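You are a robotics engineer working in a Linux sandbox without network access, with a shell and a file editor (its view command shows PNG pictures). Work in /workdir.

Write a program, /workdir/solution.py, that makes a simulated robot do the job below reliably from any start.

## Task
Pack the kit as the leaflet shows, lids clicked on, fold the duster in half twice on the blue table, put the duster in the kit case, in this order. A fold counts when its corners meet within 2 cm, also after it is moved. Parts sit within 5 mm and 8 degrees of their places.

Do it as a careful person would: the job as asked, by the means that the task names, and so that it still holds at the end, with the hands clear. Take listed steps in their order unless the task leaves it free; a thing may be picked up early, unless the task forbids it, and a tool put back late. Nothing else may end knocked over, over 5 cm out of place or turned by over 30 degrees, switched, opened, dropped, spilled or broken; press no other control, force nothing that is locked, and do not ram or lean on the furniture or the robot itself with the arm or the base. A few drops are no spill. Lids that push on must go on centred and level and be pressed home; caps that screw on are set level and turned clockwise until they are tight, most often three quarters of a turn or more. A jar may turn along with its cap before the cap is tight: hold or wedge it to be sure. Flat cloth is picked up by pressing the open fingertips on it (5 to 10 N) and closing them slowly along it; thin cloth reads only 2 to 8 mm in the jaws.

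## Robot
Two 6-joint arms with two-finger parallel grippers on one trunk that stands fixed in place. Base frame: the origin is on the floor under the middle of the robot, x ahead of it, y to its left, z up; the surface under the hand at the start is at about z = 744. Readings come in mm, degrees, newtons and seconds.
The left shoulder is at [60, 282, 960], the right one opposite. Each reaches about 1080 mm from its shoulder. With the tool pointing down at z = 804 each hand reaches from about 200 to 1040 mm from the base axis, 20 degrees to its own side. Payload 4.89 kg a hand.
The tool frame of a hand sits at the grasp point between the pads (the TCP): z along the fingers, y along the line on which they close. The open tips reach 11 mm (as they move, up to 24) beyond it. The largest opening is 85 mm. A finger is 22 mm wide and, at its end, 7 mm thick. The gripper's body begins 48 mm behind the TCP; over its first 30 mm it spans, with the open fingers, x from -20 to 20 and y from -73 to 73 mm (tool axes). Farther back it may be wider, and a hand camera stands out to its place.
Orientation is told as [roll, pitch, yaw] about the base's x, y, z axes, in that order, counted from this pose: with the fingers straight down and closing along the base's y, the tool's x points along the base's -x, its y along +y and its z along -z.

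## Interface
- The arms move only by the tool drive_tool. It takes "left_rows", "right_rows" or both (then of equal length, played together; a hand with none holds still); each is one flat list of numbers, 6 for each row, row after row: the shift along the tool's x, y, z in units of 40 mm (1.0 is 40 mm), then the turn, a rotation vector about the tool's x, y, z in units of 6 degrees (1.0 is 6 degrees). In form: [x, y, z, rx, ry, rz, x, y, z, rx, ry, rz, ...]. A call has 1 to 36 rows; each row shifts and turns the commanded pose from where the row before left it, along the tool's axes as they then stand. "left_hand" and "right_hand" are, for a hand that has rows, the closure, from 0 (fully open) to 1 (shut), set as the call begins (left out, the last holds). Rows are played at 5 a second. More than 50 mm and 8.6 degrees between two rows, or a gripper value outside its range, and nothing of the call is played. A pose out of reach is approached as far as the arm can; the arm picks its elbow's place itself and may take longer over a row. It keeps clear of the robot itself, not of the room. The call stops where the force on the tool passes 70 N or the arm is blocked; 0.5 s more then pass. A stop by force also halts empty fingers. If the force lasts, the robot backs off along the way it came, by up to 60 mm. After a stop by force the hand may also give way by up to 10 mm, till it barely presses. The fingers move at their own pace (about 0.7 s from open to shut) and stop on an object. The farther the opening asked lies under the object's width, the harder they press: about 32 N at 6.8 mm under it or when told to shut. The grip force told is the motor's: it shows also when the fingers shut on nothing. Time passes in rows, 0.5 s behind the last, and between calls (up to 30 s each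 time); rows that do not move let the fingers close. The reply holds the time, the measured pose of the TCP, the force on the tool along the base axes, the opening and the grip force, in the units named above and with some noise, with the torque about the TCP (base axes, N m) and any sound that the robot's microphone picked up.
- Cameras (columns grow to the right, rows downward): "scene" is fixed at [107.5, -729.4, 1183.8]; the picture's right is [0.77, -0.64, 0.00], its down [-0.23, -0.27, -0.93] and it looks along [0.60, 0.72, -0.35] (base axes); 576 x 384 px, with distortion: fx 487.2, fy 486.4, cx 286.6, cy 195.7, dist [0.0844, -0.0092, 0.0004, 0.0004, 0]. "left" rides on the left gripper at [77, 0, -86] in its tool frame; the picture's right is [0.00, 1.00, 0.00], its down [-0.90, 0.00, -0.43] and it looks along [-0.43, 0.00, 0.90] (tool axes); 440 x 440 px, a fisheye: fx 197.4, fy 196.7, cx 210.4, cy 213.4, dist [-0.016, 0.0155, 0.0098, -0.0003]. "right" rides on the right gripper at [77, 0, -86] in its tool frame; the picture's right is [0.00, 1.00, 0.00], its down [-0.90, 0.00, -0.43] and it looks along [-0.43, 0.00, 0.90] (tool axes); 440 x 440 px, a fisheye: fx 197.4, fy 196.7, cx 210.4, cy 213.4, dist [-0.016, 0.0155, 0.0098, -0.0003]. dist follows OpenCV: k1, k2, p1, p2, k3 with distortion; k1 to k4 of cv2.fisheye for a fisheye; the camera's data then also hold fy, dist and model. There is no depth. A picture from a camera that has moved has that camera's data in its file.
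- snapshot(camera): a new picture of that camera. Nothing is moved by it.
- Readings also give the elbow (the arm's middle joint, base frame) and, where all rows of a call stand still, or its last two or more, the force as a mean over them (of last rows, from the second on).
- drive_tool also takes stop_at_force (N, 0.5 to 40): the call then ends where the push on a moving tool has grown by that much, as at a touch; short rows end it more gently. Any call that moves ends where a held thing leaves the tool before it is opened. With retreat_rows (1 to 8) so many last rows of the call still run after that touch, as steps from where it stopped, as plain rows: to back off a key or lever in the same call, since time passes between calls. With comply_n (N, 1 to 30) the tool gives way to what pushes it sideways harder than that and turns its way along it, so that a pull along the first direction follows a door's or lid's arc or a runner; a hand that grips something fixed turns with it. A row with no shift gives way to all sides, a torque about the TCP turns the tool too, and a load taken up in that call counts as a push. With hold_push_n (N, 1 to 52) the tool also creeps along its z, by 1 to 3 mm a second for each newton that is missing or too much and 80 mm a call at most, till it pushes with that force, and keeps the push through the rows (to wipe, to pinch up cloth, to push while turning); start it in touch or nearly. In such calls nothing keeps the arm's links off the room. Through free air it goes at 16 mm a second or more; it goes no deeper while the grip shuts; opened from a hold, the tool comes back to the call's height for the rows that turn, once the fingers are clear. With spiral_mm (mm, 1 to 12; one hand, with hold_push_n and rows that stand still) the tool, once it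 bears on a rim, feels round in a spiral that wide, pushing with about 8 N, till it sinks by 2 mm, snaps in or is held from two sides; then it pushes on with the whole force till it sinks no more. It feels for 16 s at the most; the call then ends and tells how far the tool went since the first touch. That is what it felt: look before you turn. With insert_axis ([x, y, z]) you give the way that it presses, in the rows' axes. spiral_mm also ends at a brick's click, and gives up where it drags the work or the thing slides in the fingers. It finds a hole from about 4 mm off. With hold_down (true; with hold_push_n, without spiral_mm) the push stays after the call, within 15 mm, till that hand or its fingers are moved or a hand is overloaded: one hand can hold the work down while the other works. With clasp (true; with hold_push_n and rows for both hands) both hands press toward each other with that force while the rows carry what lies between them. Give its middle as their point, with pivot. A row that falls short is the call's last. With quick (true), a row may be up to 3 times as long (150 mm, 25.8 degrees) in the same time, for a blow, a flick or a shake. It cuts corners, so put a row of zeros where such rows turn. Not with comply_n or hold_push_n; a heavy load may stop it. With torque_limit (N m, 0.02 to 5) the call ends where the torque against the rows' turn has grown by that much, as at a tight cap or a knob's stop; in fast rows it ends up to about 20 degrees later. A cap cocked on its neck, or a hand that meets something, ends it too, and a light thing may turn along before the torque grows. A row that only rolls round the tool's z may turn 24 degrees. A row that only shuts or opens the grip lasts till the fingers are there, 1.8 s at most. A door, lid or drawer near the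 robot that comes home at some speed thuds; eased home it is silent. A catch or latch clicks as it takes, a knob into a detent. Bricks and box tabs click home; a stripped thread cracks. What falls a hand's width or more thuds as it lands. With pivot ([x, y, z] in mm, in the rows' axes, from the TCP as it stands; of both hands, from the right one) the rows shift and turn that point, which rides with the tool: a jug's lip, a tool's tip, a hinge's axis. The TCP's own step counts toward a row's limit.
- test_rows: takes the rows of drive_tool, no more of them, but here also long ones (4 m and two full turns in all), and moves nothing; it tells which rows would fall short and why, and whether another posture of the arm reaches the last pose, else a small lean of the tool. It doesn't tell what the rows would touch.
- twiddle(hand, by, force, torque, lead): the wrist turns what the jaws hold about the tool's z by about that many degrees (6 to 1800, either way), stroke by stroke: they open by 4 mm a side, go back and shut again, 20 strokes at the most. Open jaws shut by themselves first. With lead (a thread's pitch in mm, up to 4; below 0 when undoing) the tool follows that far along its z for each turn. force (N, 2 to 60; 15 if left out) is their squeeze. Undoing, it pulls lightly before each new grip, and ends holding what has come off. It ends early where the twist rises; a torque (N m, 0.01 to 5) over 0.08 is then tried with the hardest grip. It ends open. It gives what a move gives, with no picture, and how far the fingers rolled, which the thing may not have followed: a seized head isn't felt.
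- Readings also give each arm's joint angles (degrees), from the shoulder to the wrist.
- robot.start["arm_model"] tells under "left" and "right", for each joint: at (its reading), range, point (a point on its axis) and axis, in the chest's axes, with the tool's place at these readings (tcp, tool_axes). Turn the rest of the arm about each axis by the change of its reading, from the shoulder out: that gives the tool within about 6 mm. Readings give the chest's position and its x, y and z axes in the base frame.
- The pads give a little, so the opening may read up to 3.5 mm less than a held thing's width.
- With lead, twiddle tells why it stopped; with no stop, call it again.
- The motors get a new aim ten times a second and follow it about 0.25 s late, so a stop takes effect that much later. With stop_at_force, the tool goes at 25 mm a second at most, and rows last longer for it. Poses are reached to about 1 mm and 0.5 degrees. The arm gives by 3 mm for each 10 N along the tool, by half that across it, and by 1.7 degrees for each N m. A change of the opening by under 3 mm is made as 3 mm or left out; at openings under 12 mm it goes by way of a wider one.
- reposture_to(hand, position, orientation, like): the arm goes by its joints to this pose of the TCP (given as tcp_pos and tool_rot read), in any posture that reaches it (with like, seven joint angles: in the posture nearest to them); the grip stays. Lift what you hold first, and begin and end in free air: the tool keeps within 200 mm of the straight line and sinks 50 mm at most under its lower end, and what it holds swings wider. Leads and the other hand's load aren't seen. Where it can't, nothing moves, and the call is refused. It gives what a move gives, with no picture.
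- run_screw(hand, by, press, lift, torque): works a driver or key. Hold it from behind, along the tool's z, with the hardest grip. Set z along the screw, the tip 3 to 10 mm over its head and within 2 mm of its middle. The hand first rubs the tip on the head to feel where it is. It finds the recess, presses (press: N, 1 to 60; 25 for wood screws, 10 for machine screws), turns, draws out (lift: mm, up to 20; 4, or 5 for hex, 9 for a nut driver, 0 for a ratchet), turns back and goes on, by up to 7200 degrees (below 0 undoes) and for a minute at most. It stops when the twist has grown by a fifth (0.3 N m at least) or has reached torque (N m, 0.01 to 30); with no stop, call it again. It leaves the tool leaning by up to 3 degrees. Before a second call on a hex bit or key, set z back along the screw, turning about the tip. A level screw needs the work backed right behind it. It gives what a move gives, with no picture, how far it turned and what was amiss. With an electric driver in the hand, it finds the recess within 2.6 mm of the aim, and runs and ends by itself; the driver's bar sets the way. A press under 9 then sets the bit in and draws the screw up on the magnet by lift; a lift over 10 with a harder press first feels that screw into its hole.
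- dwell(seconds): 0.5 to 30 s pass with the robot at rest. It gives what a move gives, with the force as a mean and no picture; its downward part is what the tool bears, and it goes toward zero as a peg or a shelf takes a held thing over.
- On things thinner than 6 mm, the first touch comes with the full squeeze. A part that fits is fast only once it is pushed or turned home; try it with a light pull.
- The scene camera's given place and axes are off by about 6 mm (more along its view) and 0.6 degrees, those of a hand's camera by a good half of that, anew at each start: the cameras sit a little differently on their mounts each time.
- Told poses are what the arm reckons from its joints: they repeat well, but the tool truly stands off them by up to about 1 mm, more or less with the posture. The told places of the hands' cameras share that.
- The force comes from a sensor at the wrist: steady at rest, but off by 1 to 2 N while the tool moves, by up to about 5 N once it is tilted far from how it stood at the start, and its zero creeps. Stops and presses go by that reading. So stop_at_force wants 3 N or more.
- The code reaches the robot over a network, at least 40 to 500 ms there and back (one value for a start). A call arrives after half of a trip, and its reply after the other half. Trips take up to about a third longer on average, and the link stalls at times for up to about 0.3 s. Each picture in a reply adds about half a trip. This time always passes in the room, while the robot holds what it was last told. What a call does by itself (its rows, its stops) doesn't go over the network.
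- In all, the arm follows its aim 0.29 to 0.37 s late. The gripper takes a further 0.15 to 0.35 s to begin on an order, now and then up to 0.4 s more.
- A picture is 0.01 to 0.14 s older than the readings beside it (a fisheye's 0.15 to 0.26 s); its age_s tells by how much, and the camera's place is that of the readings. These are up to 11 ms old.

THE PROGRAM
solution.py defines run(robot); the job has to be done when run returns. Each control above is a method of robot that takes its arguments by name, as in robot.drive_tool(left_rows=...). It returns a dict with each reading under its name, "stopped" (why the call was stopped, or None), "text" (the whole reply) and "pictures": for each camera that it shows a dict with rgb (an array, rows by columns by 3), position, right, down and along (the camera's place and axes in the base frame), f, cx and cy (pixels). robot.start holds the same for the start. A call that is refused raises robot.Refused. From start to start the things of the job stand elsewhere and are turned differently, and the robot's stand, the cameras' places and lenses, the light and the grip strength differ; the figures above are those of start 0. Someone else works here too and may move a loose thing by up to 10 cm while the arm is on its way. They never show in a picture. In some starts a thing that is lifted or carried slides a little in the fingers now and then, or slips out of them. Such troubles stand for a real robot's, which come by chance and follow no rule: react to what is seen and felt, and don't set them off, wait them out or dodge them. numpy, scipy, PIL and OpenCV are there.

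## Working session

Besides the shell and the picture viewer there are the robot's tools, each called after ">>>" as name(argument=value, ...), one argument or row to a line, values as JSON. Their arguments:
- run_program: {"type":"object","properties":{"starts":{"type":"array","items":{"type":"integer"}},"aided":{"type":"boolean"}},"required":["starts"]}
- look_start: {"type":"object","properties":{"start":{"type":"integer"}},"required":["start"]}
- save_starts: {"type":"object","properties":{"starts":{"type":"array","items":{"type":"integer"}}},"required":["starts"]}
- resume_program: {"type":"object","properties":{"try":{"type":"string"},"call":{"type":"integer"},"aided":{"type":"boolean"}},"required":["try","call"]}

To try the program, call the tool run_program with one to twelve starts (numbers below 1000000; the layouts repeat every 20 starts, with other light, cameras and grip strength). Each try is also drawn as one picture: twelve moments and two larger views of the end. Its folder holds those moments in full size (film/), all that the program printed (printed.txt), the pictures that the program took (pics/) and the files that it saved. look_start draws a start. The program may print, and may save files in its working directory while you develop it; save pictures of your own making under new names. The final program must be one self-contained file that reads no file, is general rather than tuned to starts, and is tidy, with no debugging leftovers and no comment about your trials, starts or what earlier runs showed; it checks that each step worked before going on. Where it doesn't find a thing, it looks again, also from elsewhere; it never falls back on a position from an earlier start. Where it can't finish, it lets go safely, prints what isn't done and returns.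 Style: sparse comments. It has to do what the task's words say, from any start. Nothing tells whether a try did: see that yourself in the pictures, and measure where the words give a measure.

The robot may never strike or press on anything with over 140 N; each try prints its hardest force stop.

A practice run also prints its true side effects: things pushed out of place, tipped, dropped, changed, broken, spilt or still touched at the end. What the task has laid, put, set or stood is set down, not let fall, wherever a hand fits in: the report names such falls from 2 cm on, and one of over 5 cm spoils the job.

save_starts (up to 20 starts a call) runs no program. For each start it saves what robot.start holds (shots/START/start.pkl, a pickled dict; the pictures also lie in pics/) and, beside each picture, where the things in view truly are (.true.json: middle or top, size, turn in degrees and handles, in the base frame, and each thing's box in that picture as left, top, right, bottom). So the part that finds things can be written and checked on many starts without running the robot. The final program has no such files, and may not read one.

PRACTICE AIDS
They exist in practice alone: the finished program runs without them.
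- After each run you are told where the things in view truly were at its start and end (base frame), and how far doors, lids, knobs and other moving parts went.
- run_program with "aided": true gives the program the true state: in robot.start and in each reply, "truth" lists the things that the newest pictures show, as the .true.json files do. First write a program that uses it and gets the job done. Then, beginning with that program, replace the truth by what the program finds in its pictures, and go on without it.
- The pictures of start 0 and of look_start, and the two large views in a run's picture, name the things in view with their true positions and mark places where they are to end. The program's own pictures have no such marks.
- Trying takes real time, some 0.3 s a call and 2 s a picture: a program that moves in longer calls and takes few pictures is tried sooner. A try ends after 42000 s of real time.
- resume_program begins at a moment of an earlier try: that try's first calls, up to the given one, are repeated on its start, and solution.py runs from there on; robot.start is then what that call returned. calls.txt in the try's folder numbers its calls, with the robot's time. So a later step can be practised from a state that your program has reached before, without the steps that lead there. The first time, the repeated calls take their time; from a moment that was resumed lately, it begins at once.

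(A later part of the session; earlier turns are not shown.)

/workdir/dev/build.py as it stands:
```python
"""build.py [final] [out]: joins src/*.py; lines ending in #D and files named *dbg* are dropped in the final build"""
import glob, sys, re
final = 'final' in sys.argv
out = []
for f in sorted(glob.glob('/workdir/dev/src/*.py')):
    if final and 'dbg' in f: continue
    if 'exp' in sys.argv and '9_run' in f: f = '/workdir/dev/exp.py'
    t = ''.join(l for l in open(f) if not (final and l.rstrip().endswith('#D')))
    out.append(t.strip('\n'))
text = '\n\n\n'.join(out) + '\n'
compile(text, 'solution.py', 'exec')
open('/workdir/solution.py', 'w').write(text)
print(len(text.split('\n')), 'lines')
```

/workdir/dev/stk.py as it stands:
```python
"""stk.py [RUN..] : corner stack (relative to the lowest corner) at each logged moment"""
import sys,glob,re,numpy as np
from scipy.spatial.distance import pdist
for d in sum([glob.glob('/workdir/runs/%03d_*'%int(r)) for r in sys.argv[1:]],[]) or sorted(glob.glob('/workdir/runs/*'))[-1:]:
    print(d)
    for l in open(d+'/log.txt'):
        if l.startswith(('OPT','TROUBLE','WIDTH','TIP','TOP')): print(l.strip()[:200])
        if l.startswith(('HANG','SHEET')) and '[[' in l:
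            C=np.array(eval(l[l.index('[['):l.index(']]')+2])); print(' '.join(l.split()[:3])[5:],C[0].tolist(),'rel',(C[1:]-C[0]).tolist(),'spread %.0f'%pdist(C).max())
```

>>> resume_program(
  try="074_start274",
  call=291,
  aided=true,
)

```text
start 274: the program ran to its end; ended at 763 s after 37 calls; force stops 0; side effects: none; picture: runs/090_start274/film.png
truly, at the start (base frame, mm): kit case middle [701.0, -441.0, 748.0], turned 106.0 degrees; cleaner bottle middle [572.0, 152.0, 782.0], turned 91.0 degrees; suede brush middle [468.0, 249.0, 752.0], turned -121.0 degrees; brown cream jar middle [578.0, -37.0, 756.0], turned -69.0 degrees; black cream jar middle [667.0, -61.0, 756.0], turned -167.0 degrees; bottle cap middle [607.0, 343.0, 747.0], turned -115.0 degrees; brown jar lid middle [587.0, -176.0, 742.0], turned 144.0 degrees; black jar lid middle [474.0, 27.0, 742.0], turned 68.0 degrees; duster middle [766.0, 168.0, 757.0], its own corners [[677.0, 182.0, 751.0], [719.0, 156.0, 737.0], [766.0, 93.0, 749.0], [795.0, 255.0, 737.0]], 22% lying open; blue table top [768.0, -133.0, 736.0], turned -89.0 degrees; kit case top [744.0, -428.0, 740.0], turned 106.0 degrees; kit leaflet middle [992.0, -295.0, 863.0], turned -90.0 degrees
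truly, at the end (base frame, mm): kit case middle [701.0, -440.0, 748.0], turned 106.0 degrees; cleaner bottle middle [634.0, -564.0, 792.0], turned 10.0 degrees; suede brush middle [579.0, -370.0, 762.0], turned -74.0 degrees; brown cream jar middle [618.0, -503.0, 765.0], turned -169.0 degrees; black cream jar middle [598.0, -434.0, 765.0], turned 123.0 degrees; bottle cap middle [634.0, -564.0, 832.0], turned 133.0 degrees; brown jar lid middle [618.0, -503.0, 783.0], turned 58.0 degrees; black jar lid middle [598.0, -434.0, 783.0], turned -42.0 degrees; duster middle [749.0, -423.0, 743.0], its own corners [[834.0, -467.0, 741.0], [832.0, -472.0, 747.0], [833.0, -472.0, 749.0], [828.0, -470.0, 756.0]], 27% lying open; blue table top [768.0, -133.0, 736.0], turned -89.0 degrees; kit case top [745.0, -427.0, 740.0], turned 106.0 degrees; kit leaflet middle [992.0, -295.0, 863.0], turned -90.0 degrees
```

>>> resume_program(
  try="078_start299",
  call=293,
  aided=true,
)

```text
start 299: the program ran to its end; ended at 799 s after 36 calls; force stops 0; side effects: none; picture: runs/091_start299/film.png
truly, at the start (base frame, mm): kit case middle [756.0, -327.0, 743.0], turned 77.0 degrees; cleaner bottle middle [516.0, 277.0, 777.0], turned -144.0 degrees; suede brush middle [764.0, -107.0, 748.0], turned 48.0 degrees; brown cream jar middle [528.0, -94.0, 751.0], turned 71.0 degrees; black cream jar middle [617.0, 314.0, 751.0], turned 75.0 degrees; bottle cap middle [590.0, 83.0, 743.0], turned 4.0 degrees; brown jar lid middle [616.0, 182.0, 738.0], turned -65.0 degrees; black jar lid middle [649.0, -77.0, 738.0], turned -163.0 degrees; duster middle [799.0, 224.0, 753.0], its own corners [[707.0, 264.0, 737.0], [763.0, 203.0, 736.0],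 [773.0, 169.0, 752.0], [884.0, 326.0, 733.0]], 26% lying open; blue table top [820.0, -118.0, 732.0], turned -88.0 degrees; kit case top [799.0, -336.0, 736.0], turned 77.0 degrees
truly, at the end (base frame, mm): kit case middle [757.0, -326.0, 743.0], turned 77.0 degrees; cleaner bottle middle [644.0, -403.0, 787.0], turned -112.0 degrees; suede brush middle [684.0, -211.0, 757.0], turned 78.0 degrees; brown cream jar middle [657.0, -343.0, 761.0], turned 136.0 degrees; black cream jar middle [671.0, -274.0, 761.0], turned 164.0 degrees; bottle cap middle [644.0, -403.0, 826.0], turned 42.0 degrees; brown jar lid middle [657.0, -343.0, 778.0], turned -23.0 degrees; black jar lid middle [671.0, -274.0, 778.0], turned -105.0 degrees; duster middle [797.0, -343.0, 740.0], its own corners [[742.0, -262.0, 737.0], [750.0, -257.0, 742.0], [752.0, -255.0, 745.0], [755.0, -260.0, 749.0]], 27% lying open; blue table top [820.0, -118.0, 732.0], turned -88.0 degrees; kit case top [800.0, -336.0, 736.0], turned 77.0 degrees; kit leaflet middle [1064.0, -346.0, 862.0], turned -86.0 degrees
```

```bash
cd /workdir; python3 dev/stk.py 90 91 | grep -E "True|TROU|TIP|runs"; grep -h stop_at runs/09[01]*/log.txt | cut -c1-150
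```

```text
/workdir/runs/090_start274
 0 True [-17, 241, -2] rel [[-6, 6, 7], [-9, 8, 9], [-2, 12, 22]] spread 25
TIP [ 546.3   190.83 1049.6   110.4    65.18   24.13]
 1 True [422, -353, 6] rel [[-2, -5, 6], [-1, -5, 8], [-7, -2, 18]] spread 19
 2 True [422, -353, 6] rel [[-2, -5, 6], [-1, -5, 8], [-6, -3, 15]] spread 16
/workdir/runs/091_start299
 0 True [-16, 118, -1] rel [[-6, 11, 4], [-9, 13, 5], [-4, 15, 15]] spread 22
TIP [ 601.21   53.92 1043.6   109.24   65.74   22.86]
 1 True [277, -141, 5] rel [[7, 5, 5], [10, 7, 8], [13, 2, 13]] spread 18
 2 True [277, -141, 5] rel [[8, 5, 5], [10, 7, 8], [13, 2, 12]] spread 18
    758.1 stop_at_f=4.00 r [818.3, -462.0, 769.3] [-0.1, 0.2, 60.6] F[0.1, -0.1, 2.6] w14.0 stopped in row 25 (right hand): the force on the tool chan
    794.1 stop_at_f=4.00 r [756.2, -272.5, 765.7] [0.1, 0.0, 29.5] F[-0.3, -0.2, 2.0] w13.9 stopped in row 27 (right hand): the force on the tool chan
```

```bash
cd /workdir; python3 dev/build.py final; python3 dev/lint.py; cp solution.py dev/final_092.py
```

```text
1757 lines
unused run
unused global run
attrs never read set()
long lines []
```

>>> run_program(
  starts=[305,306,307,308,309,310,311,312,316,317,318,321],
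)

```text
start 305: the program ran to its end; ended at 788 s after 343 calls; force stops 0; side effects: none; picture: runs/092_start305/film.png
truly, at the start (base frame, mm): kit case middle [730.0, -323.0, 745.0], turned 95.0 degrees; cleaner bottle middle [535.0, 423.0, 780.0], turned 145.0 degrees; suede brush middle [744.0, 88.0, 750.0], turned 158.0 degrees; brown cream jar middle [726.0, -58.0, 753.0], turned 168.0 degrees; black cream jar middle [679.0, 221.0, 753.0], turned -53.0 degrees; bottle cap middle [618.0, 407.0, 745.0], turned 0.0 degrees; brown jar lid middle [670.0, 303.0, 739.0], turned 174.0 degrees; black jar lid middle [575.0, 9.0, 739.0], turned 84.0 degrees; duster middle [862.0, 288.0, 752.0], its own corners [[774.0, 338.0, 740.0], [855.0, 296.0, 734.0], [915.0, 146.0, 734.0], [893.0, 404.0, 734.0]], 33% lying open; blue table top [850.0, 19.0, 733.0], turned -84.0 degrees; kit case top [775.0, -319.0, 737.0], turned 95.0 degrees
truly, at the end (base frame, mm): kit case middle [731.0, -324.0, 745.0], turned 95.0 degrees; cleaner bottle middle [642.0, -433.0, 789.0], turned 39.0 degrees; suede brush middle [625.0, -232.0, 759.0], turned 95.0 degrees; brown cream jar middle [639.0, -372.0, 763.0], turned 85.0 degrees; black cream jar middle [632.0, -300.0, 763.0], turned 164.0 degrees; bottle cap middle [642.0, -433.0, 829.0], turned -119.0 degrees; brown jar lid middle [639.0, -372.0, 781.0], turned 64.0 degrees; black jar lid middle [632.0, -300.0, 781.0], turned -30.0 degrees; duster middle [771.0, -321.0, 741.0], its own corners [[698.0, -255.0, 744.0], [702.0, -256.0, 745.0], [698.0, -260.0, 749.0], [697.0, -259.0, 742.0]], 26% lying open; blue table top [850.0, 19.0, 733.0], turned -84.0 degrees; kit case top [776.0, -320.0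, 737.0], turned 95.0 degrees
Done: the kit is packed and the folded duster lies in the case.

start 306: the program ran to its end; ended at 962 s after 355 calls; force stops 0; side effects: none; picture: runs/092_start306/film.png
truly, at the start (base frame, mm): kit case middle [736.0, -411.0, 753.0], turned -15.0 degrees; cleaner bottle middle [554.0, 195.0, 788.0], turned 93.0 degrees; suede brush middle [692.0, 367.0, 757.0], turned -170.0 degrees; brown cream jar middle [692.0, -157.0, 761.0], turned -114.0 degrees; black cream jar middle [554.0, -20.0, 761.0], turned -108.0 degrees; bottle cap middle [480.0, 231.0, 752.0], turned 124.0 degrees; brown jar lid middle [587.0, 303.0, 747.0], turned 95.0 degrees; black jar lid middle [646.0, 43.0, 747.0], turned 107.0 degrees; duster middle [791.0, 165.0, 761.0], its own corners [[713.0, 216.0, 742.0], [781.0, 158.0, 741.0], [747.0, 128.0, 757.0], [832.0, 274.0, 741.0]], 25% lying open; blue table top [805.0, -46.0, 741.0], turned -85.0 degrees; kit case top [724.0, -456.0, 745.0], turned -15.0 degrees
truly, at the end (base frame, mm): kit case middle [737.0, -412.0, 753.0], turned -15.0 degrees; cleaner bottle middle [664.0, -288.0, 798.0], turned 36.0 degrees; suede brush middle [861.0, -345.0, 767.0], turned -16.0 degrees; brown cream jar middle [726.0, -306.0, 771.0], turned -170.0 degrees; black cream jar middle [795.0, -325.0, 771.0], turned -141.0 degrees; bottle cap middle [664.0, -288.0, 838.0], turned 64.0 degrees; brown jar lid middle [726.0, -306.0, 789.0], turned -10.0 degrees; black jar lid middle [795.0, -325.0, 789.0], turned 64.0 degrees; duster middle [728.0, -456.0, 748.0], its own corners [[813.0, -407.0, 747.0], [813.0, -406.0, 749.0], [808.0, -405.0, 751.0], [813.0, -407.0, 746.0]], 27%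 lying open; blue table top [805.0, -46.0, 741.0], turned -85.0 degrees; kit case top [724.0, -457.0, 745.0], turned -15.0 degrees
Done: the kit is packed and the folded duster lies in the case.

start 307: the program ran to its end; ended at 925 s after 383 calls; force stops 0; side effects: none; picture: runs/092_start307/film.png
truly, at the start (base frame, mm): kit case middle [747.0, -373.0, 743.0], turned -81.0 degrees; cleaner bottle middle [664.0, 186.0, 779.0], turned 75.0 degrees; suede brush middle [721.0, 384.0, 747.0], turned -25.0 degrees; brown cream jar middle [549.0, 202.0, 751.0], turned 132.0 degrees; black cream jar middle [541.0, 287.0, 751.0], turned 95.0 degrees; bottle cap middle [650.0, 126.0, 742.0], turned -113.0 degrees; brown jar lid middle [595.0, -40.0, 737.0], turned -45.0 degrees; black jar lid middle [536.0, 51.0, 737.0], turned 121.0 degrees; duster middle [862.0, 164.0, 750.0], its own corners [[805.0, 237.0, 734.0], [861.0, 168.0, 731.0], [818.0, 127.0, 745.0], [933.0, 254.0, 731.0]], 25% lying open; blue table top [839.0, -59.0, 730.0], turned -92.0 degrees; kit case top [700.0, -380.0, 734.0], turned -81.0 degrees
truly, at the end (base frame, mm): kit case middle [748.0, -373.0, 743.0], turned -81.0 degrees; cleaner bottle middle [832.0, -249.0, 789.0], turned -32.0 degrees; suede brush middle [865.0, -460.0, 758.0], turned -81.0 degrees; brown cream jar middle [843.0, -315.0, 761.0], turned 20.0 degrees; black cream jar middle [853.0, -389.0, 761.0], turned -35.0 degrees; bottle cap middle [832.0, -249.0, 831.0], turned 129.0 degrees; brown jar lid middle [843.0, -315.0, 780.0], turned -150.0 degrees; black jar lid middle [853.0, -389.0, 780.0], turned -1.0 degrees; duster middle [701.0, -378.0, 738.0], its own corners [[779.0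, -433.0, 741.0], [777.0, -439.0, 740.0], [780.0, -436.0, 739.0], [782.0, -435.0, 735.0]], 26% lying open; blue table top [839.0, -59.0, 730.0], turned -92.0 degrees; kit case top [701.0, -380.0, 734.0], turned -81.0 degrees
Done: the kit is packed and the folded duster lies in the case.

start 308: the program ran to its end; ended at 766 s after 319 calls; force stops 0; side effects: none; picture: runs/092_start308/film.png
truly, at the start (base frame, mm): kit case middle [808.0, -438.0, 746.0], turned 91.0 degrees; cleaner bottle middle [576.0, 128.0, 782.0], turned -59.0 degrees; suede brush middle [765.0, 136.0, 751.0], turned -177.0 degrees; brown cream jar middle [650.0, 271.0, 754.0], turned -29.0 degrees; black cream jar middle [593.0, -83.0, 754.0], turned 130.0 degrees; bottle cap middle [675.0, 361.0, 746.0], turned -76.0 degrees; brown jar lid middle [830.0, -49.0, 740.0], turned -102.0 degrees; black jar lid middle [726.0, -200.0, 740.0], turned -19.0 degrees; duster middle [908.0, 220.0, 753.0], its own corners [[838.0, 286.0, 742.0], [893.0, 203.0, 735.0], [858.0, 168.0, 740.0], [951.0, 316.0, 735.0]], 25% lying open; blue table top [881.0, -82.0, 734.0], turned -94.0 degrees; kit case top [854.0, -437.0, 738.0], turned 91.0 degrees; kit leaflet middle [1057.0, -314.0, 869.0], turned -81.0 degrees
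truly, at the end (base frame, mm): kit case middle [809.0, -436.0, 746.0], turned 91.0 degrees; cleaner bottle middle [710.0, -543.0, 792.0], turned 174.0 degrees; suede brush middle [709.0, -334.0, 761.0], turned -89.0 degrees; brown cream jar middle [711.0, -478.0, 764.0], turned -123.0 degrees; black cream jar middle [708.0, -403.0, 764.0], turned 36.0 degrees; bottle cap middle [710.0, -543.0, 833.0], turned 145.0 degrees; brown jar lid middle [711.0, -478.0, 783.0], turned 153.0 degrees; black jar lid middle [708.0, -403.0, 783.0], turned -117.0 degrees; duster middle [861.0, -427.0, 743.0], its own corners [[924.0, -349.0, 739.0], [929.0, -355.0, 741.0], [929.0, -365.0, 744.0], [927.0, -365.0, 749.0]], 28% lying open; blue table top [881.0, -82.0, 734.0], turned -94.0 degrees; kit case top [856.0, -436.0, 738.0], turned 91.0 degrees
Done: the kit is packed and the folded duster lies in the case.

start 309: the program ran to its end; ended at 2998 s after 1175 calls; force stops 0; side effects: none; picture: runs/092_start309/film.png
truly, at the start (base frame, mm): kit case middle [749.0, -574.0, 743.0], turned -57.0 degrees; cleaner bottle middle [697.0, 325.0, 776.0], turned -17.0 degrees; suede brush middle [757.0, 147.0, 747.0], turned 136.0 degrees; brown cream jar middle [688.0, -169.0, 751.0], turned 131.0 degrees; black cream jar middle [862.0, -329.0, 751.0], turned 67.0 degrees; bottle cap middle [702.0, 37.0, 743.0], turned -23.0 degrees; brown jar lid middle [644.0, 127.0, 737.0], turned -42.0 degrees; black jar lid middle [703.0, -54.0, 737.0], turned 151.0 degrees; duster middle [926.0, 137.0, 751.0], its own corners [[864.0, 214.0, 736.0], [911.0, 132.0, 732.0], [905.0, 8.0, 732.0], [1027.0, 215.0, 732.0]], 30% lying open; blue table top [880.0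, -178.0, 732.0], turned -96.0 degrees; kit case top [712.0, -599.0, 735.0], turned -57.0 degrees
truly, at the end (base frame, mm): kit case middle [750.0, -575.0, 743.0], turned -57.0 degrees; cleaner bottle middle [774.0, -439.0, 786.0], turned -98.0 degrees; suede brush middle [881.0, -604.0, 757.0], turned 123.0 degrees; brown cream jar middle [809.0, -491.0, 760.0], turned 63.0 degrees; black cream jar middle [845.0, -548.0, 760.0], turned 27.0 degrees; bottle cap middle [774.0, -439.0, 825.0], turned -99.0 degrees; brown jar lid middle [809.0, -491.0, 778.0], turned -132.0 degrees; black jar lid middle [845.0, -548.0, 778.0], turned 44.0 degrees; duster middle [703.0, -601.0, 740.0], its own corners [[610.0, -580.0, 747.0], [624.0, -585.0, 736.0], [606.0, -578.0, 744.0], [613.0, -570.0, 747.0]], 27% lying open; blue table top [880.0, -178.0, 732.0], turned -96.0 degrees; kit case top [713.0, -599.0, 735.0], turned -57.0 degrees
Done: the kit is packed and the folded duster lies in the case.

start 310: the program ran to its end; ended at 1003 s after 394 calls; force stops 0; side effects: none; picture: runs/092_start310/film.png
truly, at the start (base frame, mm): kit case middle [776.0, -389.0, 749.0], turned -47.0 degrees; cleaner bottle middle [815.0, 259.0, 784.0], turned -83.0 degrees; suede brush middle [675.0, 145.0, 754.0], turned -141.0 degrees; brown cream jar middle [636.0, 274.0, 757.0], turned -126.0 degrees; black cream jar middle [678.0, -36.0, 757.0], turned 0.0 degrees; bottle cap middle [766.0, 82.0, 749.0], turned 27.0 degrees; brown jar lid middle [629.0, -123.0, 743.0], turned 58.0 degrees; black jar lid middle [803.0, -130.0, 743.0], turned 141.0 degrees; duster middle [895.0, 204.0, 759.0], its own corners [[823.0, 280.0, 750.0], [867.0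, 192.0, 738.0], [851.0, 152.0, 772.0], [910.0, 313.0, 739.0]], 25% lying open; blue table top [898.0, -140.0, 737.0], turned -92.0 degrees; kit case top [743.0, -420.0, 741.0], turned -47.0 degrees
truly, at the end (base frame, mm): kit case middle [778.0, -387.0, 749.0], turned -48.0 degrees; cleaner bottle middle [780.0, -244.0, 794.0], turned -107.0 degrees; suede brush middle [917.0, -396.0, 764.0], turned -48.0 degrees; brown cream jar middle [826.0, -291.0, 767.0], turned -175.0 degrees; black cream jar middle [874.0, -344.0, 767.0], turned -56.0 degrees; bottle cap middle [780.0, -244.0, 835.0], turned -48.0 degrees; brown jar lid middle [826.0, -291.0, 785.0], turned -6.0 degrees; black jar lid middle [874.0, -344.0, 785.0], turned 53.0 degrees; duster middle [740.0, -416.0, 746.0], its own corners [[643.0, -417.0, 742.0], [643.0, -407.0, 750.0], [641.0, -407.0, 752.0], [645.0, -410.0, 753.0]], 27% lying open; blue table top [898.0, -140.0, 737.0], turned -92.0 degrees; kit case top [744.0, -418.0, 741.0], turned -48.0 degrees
Done: the kit is packed and the folded duster lies in the case.

start 311: the program ran to its end; ended at 1088 s after 444 calls; force stops 0; side effects: none; picture: runs/092_start311/film.png
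truly, at the start (base frame, mm): kit case middle [828.0, -319.0, 759.0], turned -122.0 degrees; cleaner bottle middle [648.0, 203.0, 792.0], turned 61.0 degrees; suede brush middle [710.0, 194.0, 763.0], turned 15.0 degrees; brown cream jar middle [691.0, -85.0, 766.0], turned -27.0 degrees; black cream jar middle [658.0, 334.0, 766.0], turned 94.0 degrees; bottle cap middle [743.0, 89.0, 758.0], turned 86.0 degrees; brown jar lid middle [846.0, 37.0, 753.0], turned -19.0 degrees; black jar lid middle [695.0, -2.0, 753.0], turned -149.0 degrees; duster middle [916.0, 178.0, 767.0], its own corners [[825.0, 243.0, 755.0], [890.0, 172.0, 749.0], [920.0, 98.0, 772.0], [960.0, 289.0, 748.0]], 32% lying open; blue table top [913.0, -50.0, 747.0], turned -88.0 degrees; kit case top [792.0, -296.0, 751.0], turned -122.0 degrees
truly, at the end (base frame, mm): kit case middle [829.0, -319.0, 759.0], turned -122.0 degrees; cleaner bottle middle [961.0, -285.0, 801.0], turned 81.0 degrees; suede brush middle [856.0, -450.0, 772.0], turned 58.0 degrees; brown cream jar middle [928.0, -338.0, 776.0], turned -16.0 degrees; black cream jar middle [891.0, -395.0, 776.0], turned 72.0 degrees; bottle cap middle [961.0, -285.0, 839.0], turned 117.0 degrees; brown jar lid middle [928.0, -338.0, 793.0], turned -23.0 degrees; black jar lid middle [891.0, -395.0, 793.0], turned -115.0 degrees; duster middle [792.0, -294.0, 754.0], its own corners [[765.0, -198.0, 758.0], [773.0, -202.0, 757.0], [768.0, -206.0, 758.0], [763.0, -198.0, 756.0]], 27% lying open; blue table top [913.0, -50.0, 747.0], turned -88.0 degrees; kit case top [792.0, -296.0, 751.0], turned -122.0 degrees
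Done: the kit is packed and the folded duster lies in the case.

start 312: the program ran to its end; ended at 943 s after 394 calls; force stops 0; side effects: none; picture: runs/092_start312/film.png
truly, at the start (base frame, mm): kit case middle [756.0, -90.0, 745.0], turned -144.0 degrees; cleaner bottle middle [614.0, 278.0, 777.0], turned 52.0 degrees; suede brush middle [744.0, 566.0, 749.0], turned 68.0 degrees; brown cream jar middle [639.0, 149.0, 752.0], turned -116.0 degrees; black cream jar middle [541.0, 294.0, 752.0], turned 170.0 degrees; bottle cap middle [500.0, 533.0, 744.0], turned 34.0 degrees; brown jar lid middle [632.0, 441.0, 739.0], turned 56.0 degrees; black jar lid middle [536.0, 385.0, 739.0], turned 42.0 degrees; duster middle [885.0, 431.0, 753.0], its own corners [[797.0, 468.0, 743.0], [870.0, 416.0, 738.0], [848.0, 374.0, 738.0], [907.0, 542.0, 734.0]], 25% lying open; blue table top [866.0, 133.0, 733.0], turned -84.0 degrees; kit case top [730.0, -55.0, 737.0], turned -144.0 degrees
truly, at the end (base frame, mm): kit case middle [756.0, -90.0, 745.0], turned -144.0 degrees; cleaner bottle middle [891.0, -106.0, 787.0], turned 68.0 degrees; suede brush middle [736.0, -221.0, 758.0], turned 36.0 degrees; brown cream jar middle [841.0, -142.0, 761.0], turned -115.0 degrees; black cream jar middle [787.0, -184.0, 761.0], turned -152.0 degrees; bottle cap middle [891.0, -106.0, 825.0], turned 9.0 degrees; brown jar lid middle [841.0, -142.0, 779.0], turned 4.0 degrees; black jar lid middle [787.0, -184.0, 779.0], turned 80.0 degrees; duster middle [730.0, -55.0, 741.0], its own corners [[632.0, -44.0, 740.0], [635.0, -42.0, 741.0], [634.0, -44.0, 743.0], [634.0, -46.0, 738.0]], 26% lying open; blue table top [866.0, 133.0,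 733.0], turned -84.0 degrees; kit case top [731.0, -55.0, 737.0], turned -144.0 degrees
Done: the kit is packed and the folded duster lies in the case.

start 316: the program ran to its end; ended at 756 s after 334 calls; force stops 0; side effects: none; picture: runs/092_start316/film.png
truly, at the start (base frame, mm): kit case middle [657.0, -190.0, 751.0], turned 9.0 degrees; cleaner bottle middle [452.0, 490.0, 785.0], turned -8.0 degrees; suede brush middle [571.0, 188.0, 755.0], turned -33.0 degrees; brown cream jar middle [445.0, -46.0, 759.0], turned 169.0 degrees; black cream jar middle [422.0, 344.0, 759.0], turned -11.0 degrees; bottle cap middle [527.0, 298.0, 751.0], turned -2.0 degrees; brown jar lid middle [449.0, 203.0, 745.0], turned -71.0 degrees; black jar lid middle [557.0, 50.0, 745.0], turned 149.0 degrees; duster middle [728.0, 293.0, 760.0], its own corners [[661.0, 368.0, 746.0], [715.0, 307.0, 740.0], [681.0, 241.0, 771.0], [804.0, 386.0, 740.0]], 29% lying open; blue table top [740.0, 9.0, 739.0], turned -86.0 degrees; kit case top [663.0, -235.0, 743.0], turned 9.0 degrees; kit leaflet middle [964.0, -181.0, 871.0], turned -93.0 degrees
truly, at the end (base frame, mm): kit case middle [657.0, -190.0, 751.0], turned 8.0 degrees; cleaner bottle middle [542.0, -107.0, 795.0], turned -47.0 degrees; suede brush middle [743.0, -80.0, 765.0], turned 8.0 degrees; brown cream jar middle [605.0, -99.0, 769.0], turned 168.0 degrees; black cream jar middle [674.0, -90.0, 769.0], turned -41.0 degrees; bottle cap middle [542.0, -107.0, 835.0], turned -50.0 degrees; brown jar lid middle [605.0, -99.0, 787.0], turned -105.0 degrees; black jar lid middle [674.0, -90.0, 787.0], turned 126.0 degrees; duster middle [670.0, -235.0, 747.0], its own corners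 [[615.0, -317.0, 744.0], [608.0, -314.0, 747.0], [606.0, -306.0, 750.0], [611.0, -305.0, 753.0]], 28% lying open; blue table top [740.0, 9.0, 739.0], turned -86.0 degrees; kit case top [664.0, -234.0, 743.0], turned 8.0 degrees
Done: the kit is packed and the folded duster lies in the case.

start 317: the program ran to its end; ended at 986 s after 409 calls; force stops 0; side effects: none; picture: runs/092_start317/film.png
truly, at the start (base frame, mm): kit case middle [768.0, -219.0, 744.0], turned 99.0 degrees; cleaner bottle middle [592.0, 349.0, 780.0], turned 148.0 degrees; suede brush middle [632.0, 505.0, 749.0], turned -55.0 degrees; brown cream jar middle [642.0, 7.0, 752.0], turned -16.0 degrees; black cream jar middle [680.0, 161.0, 752.0], turned -81.0 degrees; bottle cap middle [675.0, 390.0, 744.0], turned -51.0 degrees; brown jar lid middle [817.0, 79.0, 738.0], turned 176.0 degrees; black jar lid middle [865.0, -9.0, 738.0], turned -125.0 degrees; duster middle [879.0, 311.0, 754.0], its own corners [[813.0, 385.0, 744.0], [859.0, 303.0, 733.0], [829.0, 276.0, 752.0], [944.0, 406.0, 733.0]], 25% lying open; blue table top [877.0, 33.0, 732.0], turned -85.0 degrees; kit case top [814.0, -212.0, 736.0], turned 99.0 degrees
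truly, at the end (base frame, mm): kit case middle [769.0, -219.0, 744.0], turned 99.0 degrees; cleaner bottle middle [687.0, -340.0, 790.0], turned 36.0 degrees; suede brush middle [653.0, -135.0, 759.0], turned -81.0 degrees; brown cream jar middle [677.0, -275.0, 763.0], turned -122.0 degrees; black cream jar middle [665.0, -203.0, 763.0], turned 165.0 degrees; bottle cap middle [687.0, -340.0, 831.0], turned -166.0 degrees; brown jar lid middle [677.0, -275.0, 781.0], turned 66.0 degrees; black jar lid middle [665.0, -203.0, 781.0], turned 76.0 degrees; duster middle [814.0, -210.0, 740.0], its own corners [[734.0, -153.0, 743.0], [738.0, -155.0, 749.0], [734.0, -157.0, 741.0], [735.0, -151.0, 742.0]], 26% lying open; blue table top [877.0, 33.0, 732.0], turned -85.0 degrees; kit case top [815.0, -212.0, 736.0], turned 99.0 degrees
Done: the kit is packed and the folded duster lies in the case.

start 318: the program ran to its end; ended at 2140 s after 896 calls; force stops 0; side effects: none; picture: runs/092_start318/film.png
truly, at the start (base frame, mm): kit case middle [776.0, -159.0, 747.0], turned 126.0 degrees; cleaner bottle middle [650.0, 249.0, 782.0], turned 166.0 degrees; suede brush middle [879.0, 456.0, 751.0], turned -130.0 degrees; brown cream jar middle [613.0, 383.0, 755.0], turned -104.0 degrees; black cream jar middle [768.0, 122.0, 755.0], turned 20.0 degrees; bottle cap middle [527.0, 337.0, 746.0], turned -172.0 degrees; brown jar lid middle [682.0, 563.0, 741.0], turned -135.0 degrees; black jar lid middle [609.0, 141.0, 741.0], turned -33.0 degrees; duster middle [903.0, 325.0, 755.0], its own corners [[828.0, 403.0, 755.0], [889.0, 330.0, 736.0], [850.0, 279.0, 766.0], [973.0, 420.0, 737.0]], 28% lying open; blue table top [880.0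, 35.0, 735.0], turned -87.0 degrees; kit case top [813.0, -132.0, 739.0], turned 126.0 degrees
truly, at the end (base frame, mm): kit case middle [779.0, -159.0, 747.0], turned 126.0 degrees; cleaner bottle middle [760.0, -300.0, 792.0], turned 110.0 degrees; suede brush middle [639.0, -136.0, 761.0], turned -54.0 degrees; brown cream jar middle [724.0, -248.0, 765.0], turned 170.0 degrees; black cream jar middle [678.0, -190.0, 765.0], turned -45.0 degrees; bottle cap middle [760.0, -300.0, 832.0], turned 101.0 degrees; brown jar lid middle [724.0, -248.0, 783.0], turned 163.0 degrees; black jar lid middle [678.0, -190.0, 783.0], turned -126.0 degrees; duster middle [813.0, -123.0, 743.0], its own corners [[820.0, -27.0, 740.0], [833.0, -28.0, 750.0], [832.0, -28.0, 751.0], [830.0, -34.0, 756.0]], 27% lying open; blue table top [880.0, 35.0, 735.0], turned -87.0 degrees; kit case top [816.0, -132.0, 739.0], turned 126.0 degrees
Done: the kit is packed and the folded duster lies in the case.

start 321: the program ran to its end; ended at 744 s after 338 calls; force stops 0; side effects: none; picture: runs/092_start321/film.png
truly, at the start (base frame, mm): kit case middle [504.0, -304.0, 755.0], turned -7.0 degrees; cleaner bottle middle [279.0, 344.0, 792.0], turned -115.0 degrees; suede brush middle [378.0, 441.0, 760.0], turned 18.0 degrees; brown cream jar middle [420.0, 230.0, 764.0], turned 57.0 degrees; black cream jar middle [583.0, 37.0, 764.0], turned -106.0 degrees; bottle cap middle [407.0, 552.0, 755.0], turned -115.0 degrees; brown jar lid middle [310.0, -22.0, 749.0], turned 93.0 degrees; black jar lid middle [431.0, -18.0, 749.0], turned 61.0 degrees; duster middle [544.0, 387.0, 764.0], its own corners [[471.0, 454.0, 746.0], [528.0, 376.0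, 743.0], [500.0, 349.0, 780.0], [600.0, 489.0, 743.0]], 28% lying open; blue table top [592.0, 63.0, 743.0], turned -93.0 degrees; kit case top [499.0, -352.0, 747.0], turned -7.0 degrees; kit leaflet middle [813.0, -101.0, 869.0], turned -89.0 degrees
truly, at the end (base frame, mm): kit case middle [506.0, -303.0, 755.0], turned -7.0 degrees; cleaner bottle middle [412.0, -186.0, 803.0], turned -170.0 degrees; suede brush middle [624.0, -215.0, 770.0], turned -7.0 degrees; brown cream jar middle [478.0, -195.0, 774.0], turned 0.0 degrees; black cream jar middle [555.0, -203.0, 774.0], turned -124.0 degrees; bottle cap middle [412.0, -186.0, 845.0], turned 166.0 degrees; brown jar lid middle [478.0, -195.0, 793.0], turned 44.0 degrees; black jar lid middle [555.0, -203.0, 793.0], turned 21.0 degrees; duster middle [495.0, -337.0, 750.0], its own corners [[578.0, -280.0, 748.0], [579.0, -284.0, 752.0], [578.0, -283.0, 754.0], [566.0, -279.0, 758.0]], 26% lying open; blue table top [592.0, 63.0, 743.0], turned -93.0 degrees; kit case top [500.0, -352.0, 747.0], turned -7.0 degrees
Done: the kit is packed and the folded duster lies in the case.
```

```bash
cd /workdir && ls && ls dev && ls -d tries/* 2>/dev/null | tail -20
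```

```text
dev
pics
runs
shots
solution.py
start0
__pycache__
a.py
aim.py
arch.py
bot.py
build.py
cal24.pkl
callat.py
cam.py
chain.py
cl0.py
cs.py
dry.py
ed.py
ex.sh
ex2.sh
exp.py
exp036.py
exp042.py
exp043.py
exp055.py
exp056.py
exp_238.py
exp_281.py
exp_finish.py
exp_fold2.py
exp_old069.py
exp_prev.py
exp_stroke.py
exp_tumble.py
f2.py
f3.py
final_069.py
final_073.py
final_075.py
final_078.py
final_092.py
fl.py
fx.pkl
lint.py
looks.py
meas.py
mont.py
notch.py
off.py
outl_69.pkl
outl_74.pkl
pack0.py
peek.py
persist.py
pin.py
pinches.py
pstat.py
queue.txt
reach.py
recurl.py
relief.py
res074.py
sh.py
show.sh
shp.py
sm.py
src
src_035
src_046
src_057
src_063
src_065
src_066
src_067
src_068
src_069
src_075
src_078
st.py
stack.py
startpics.pkl
stk.py
story.py
sv.py
t1.py
t2.py
t3.py
t4.py
t5.py
t6.py
t7.py
t8.py
t9.py
tops.py
vis.py
```

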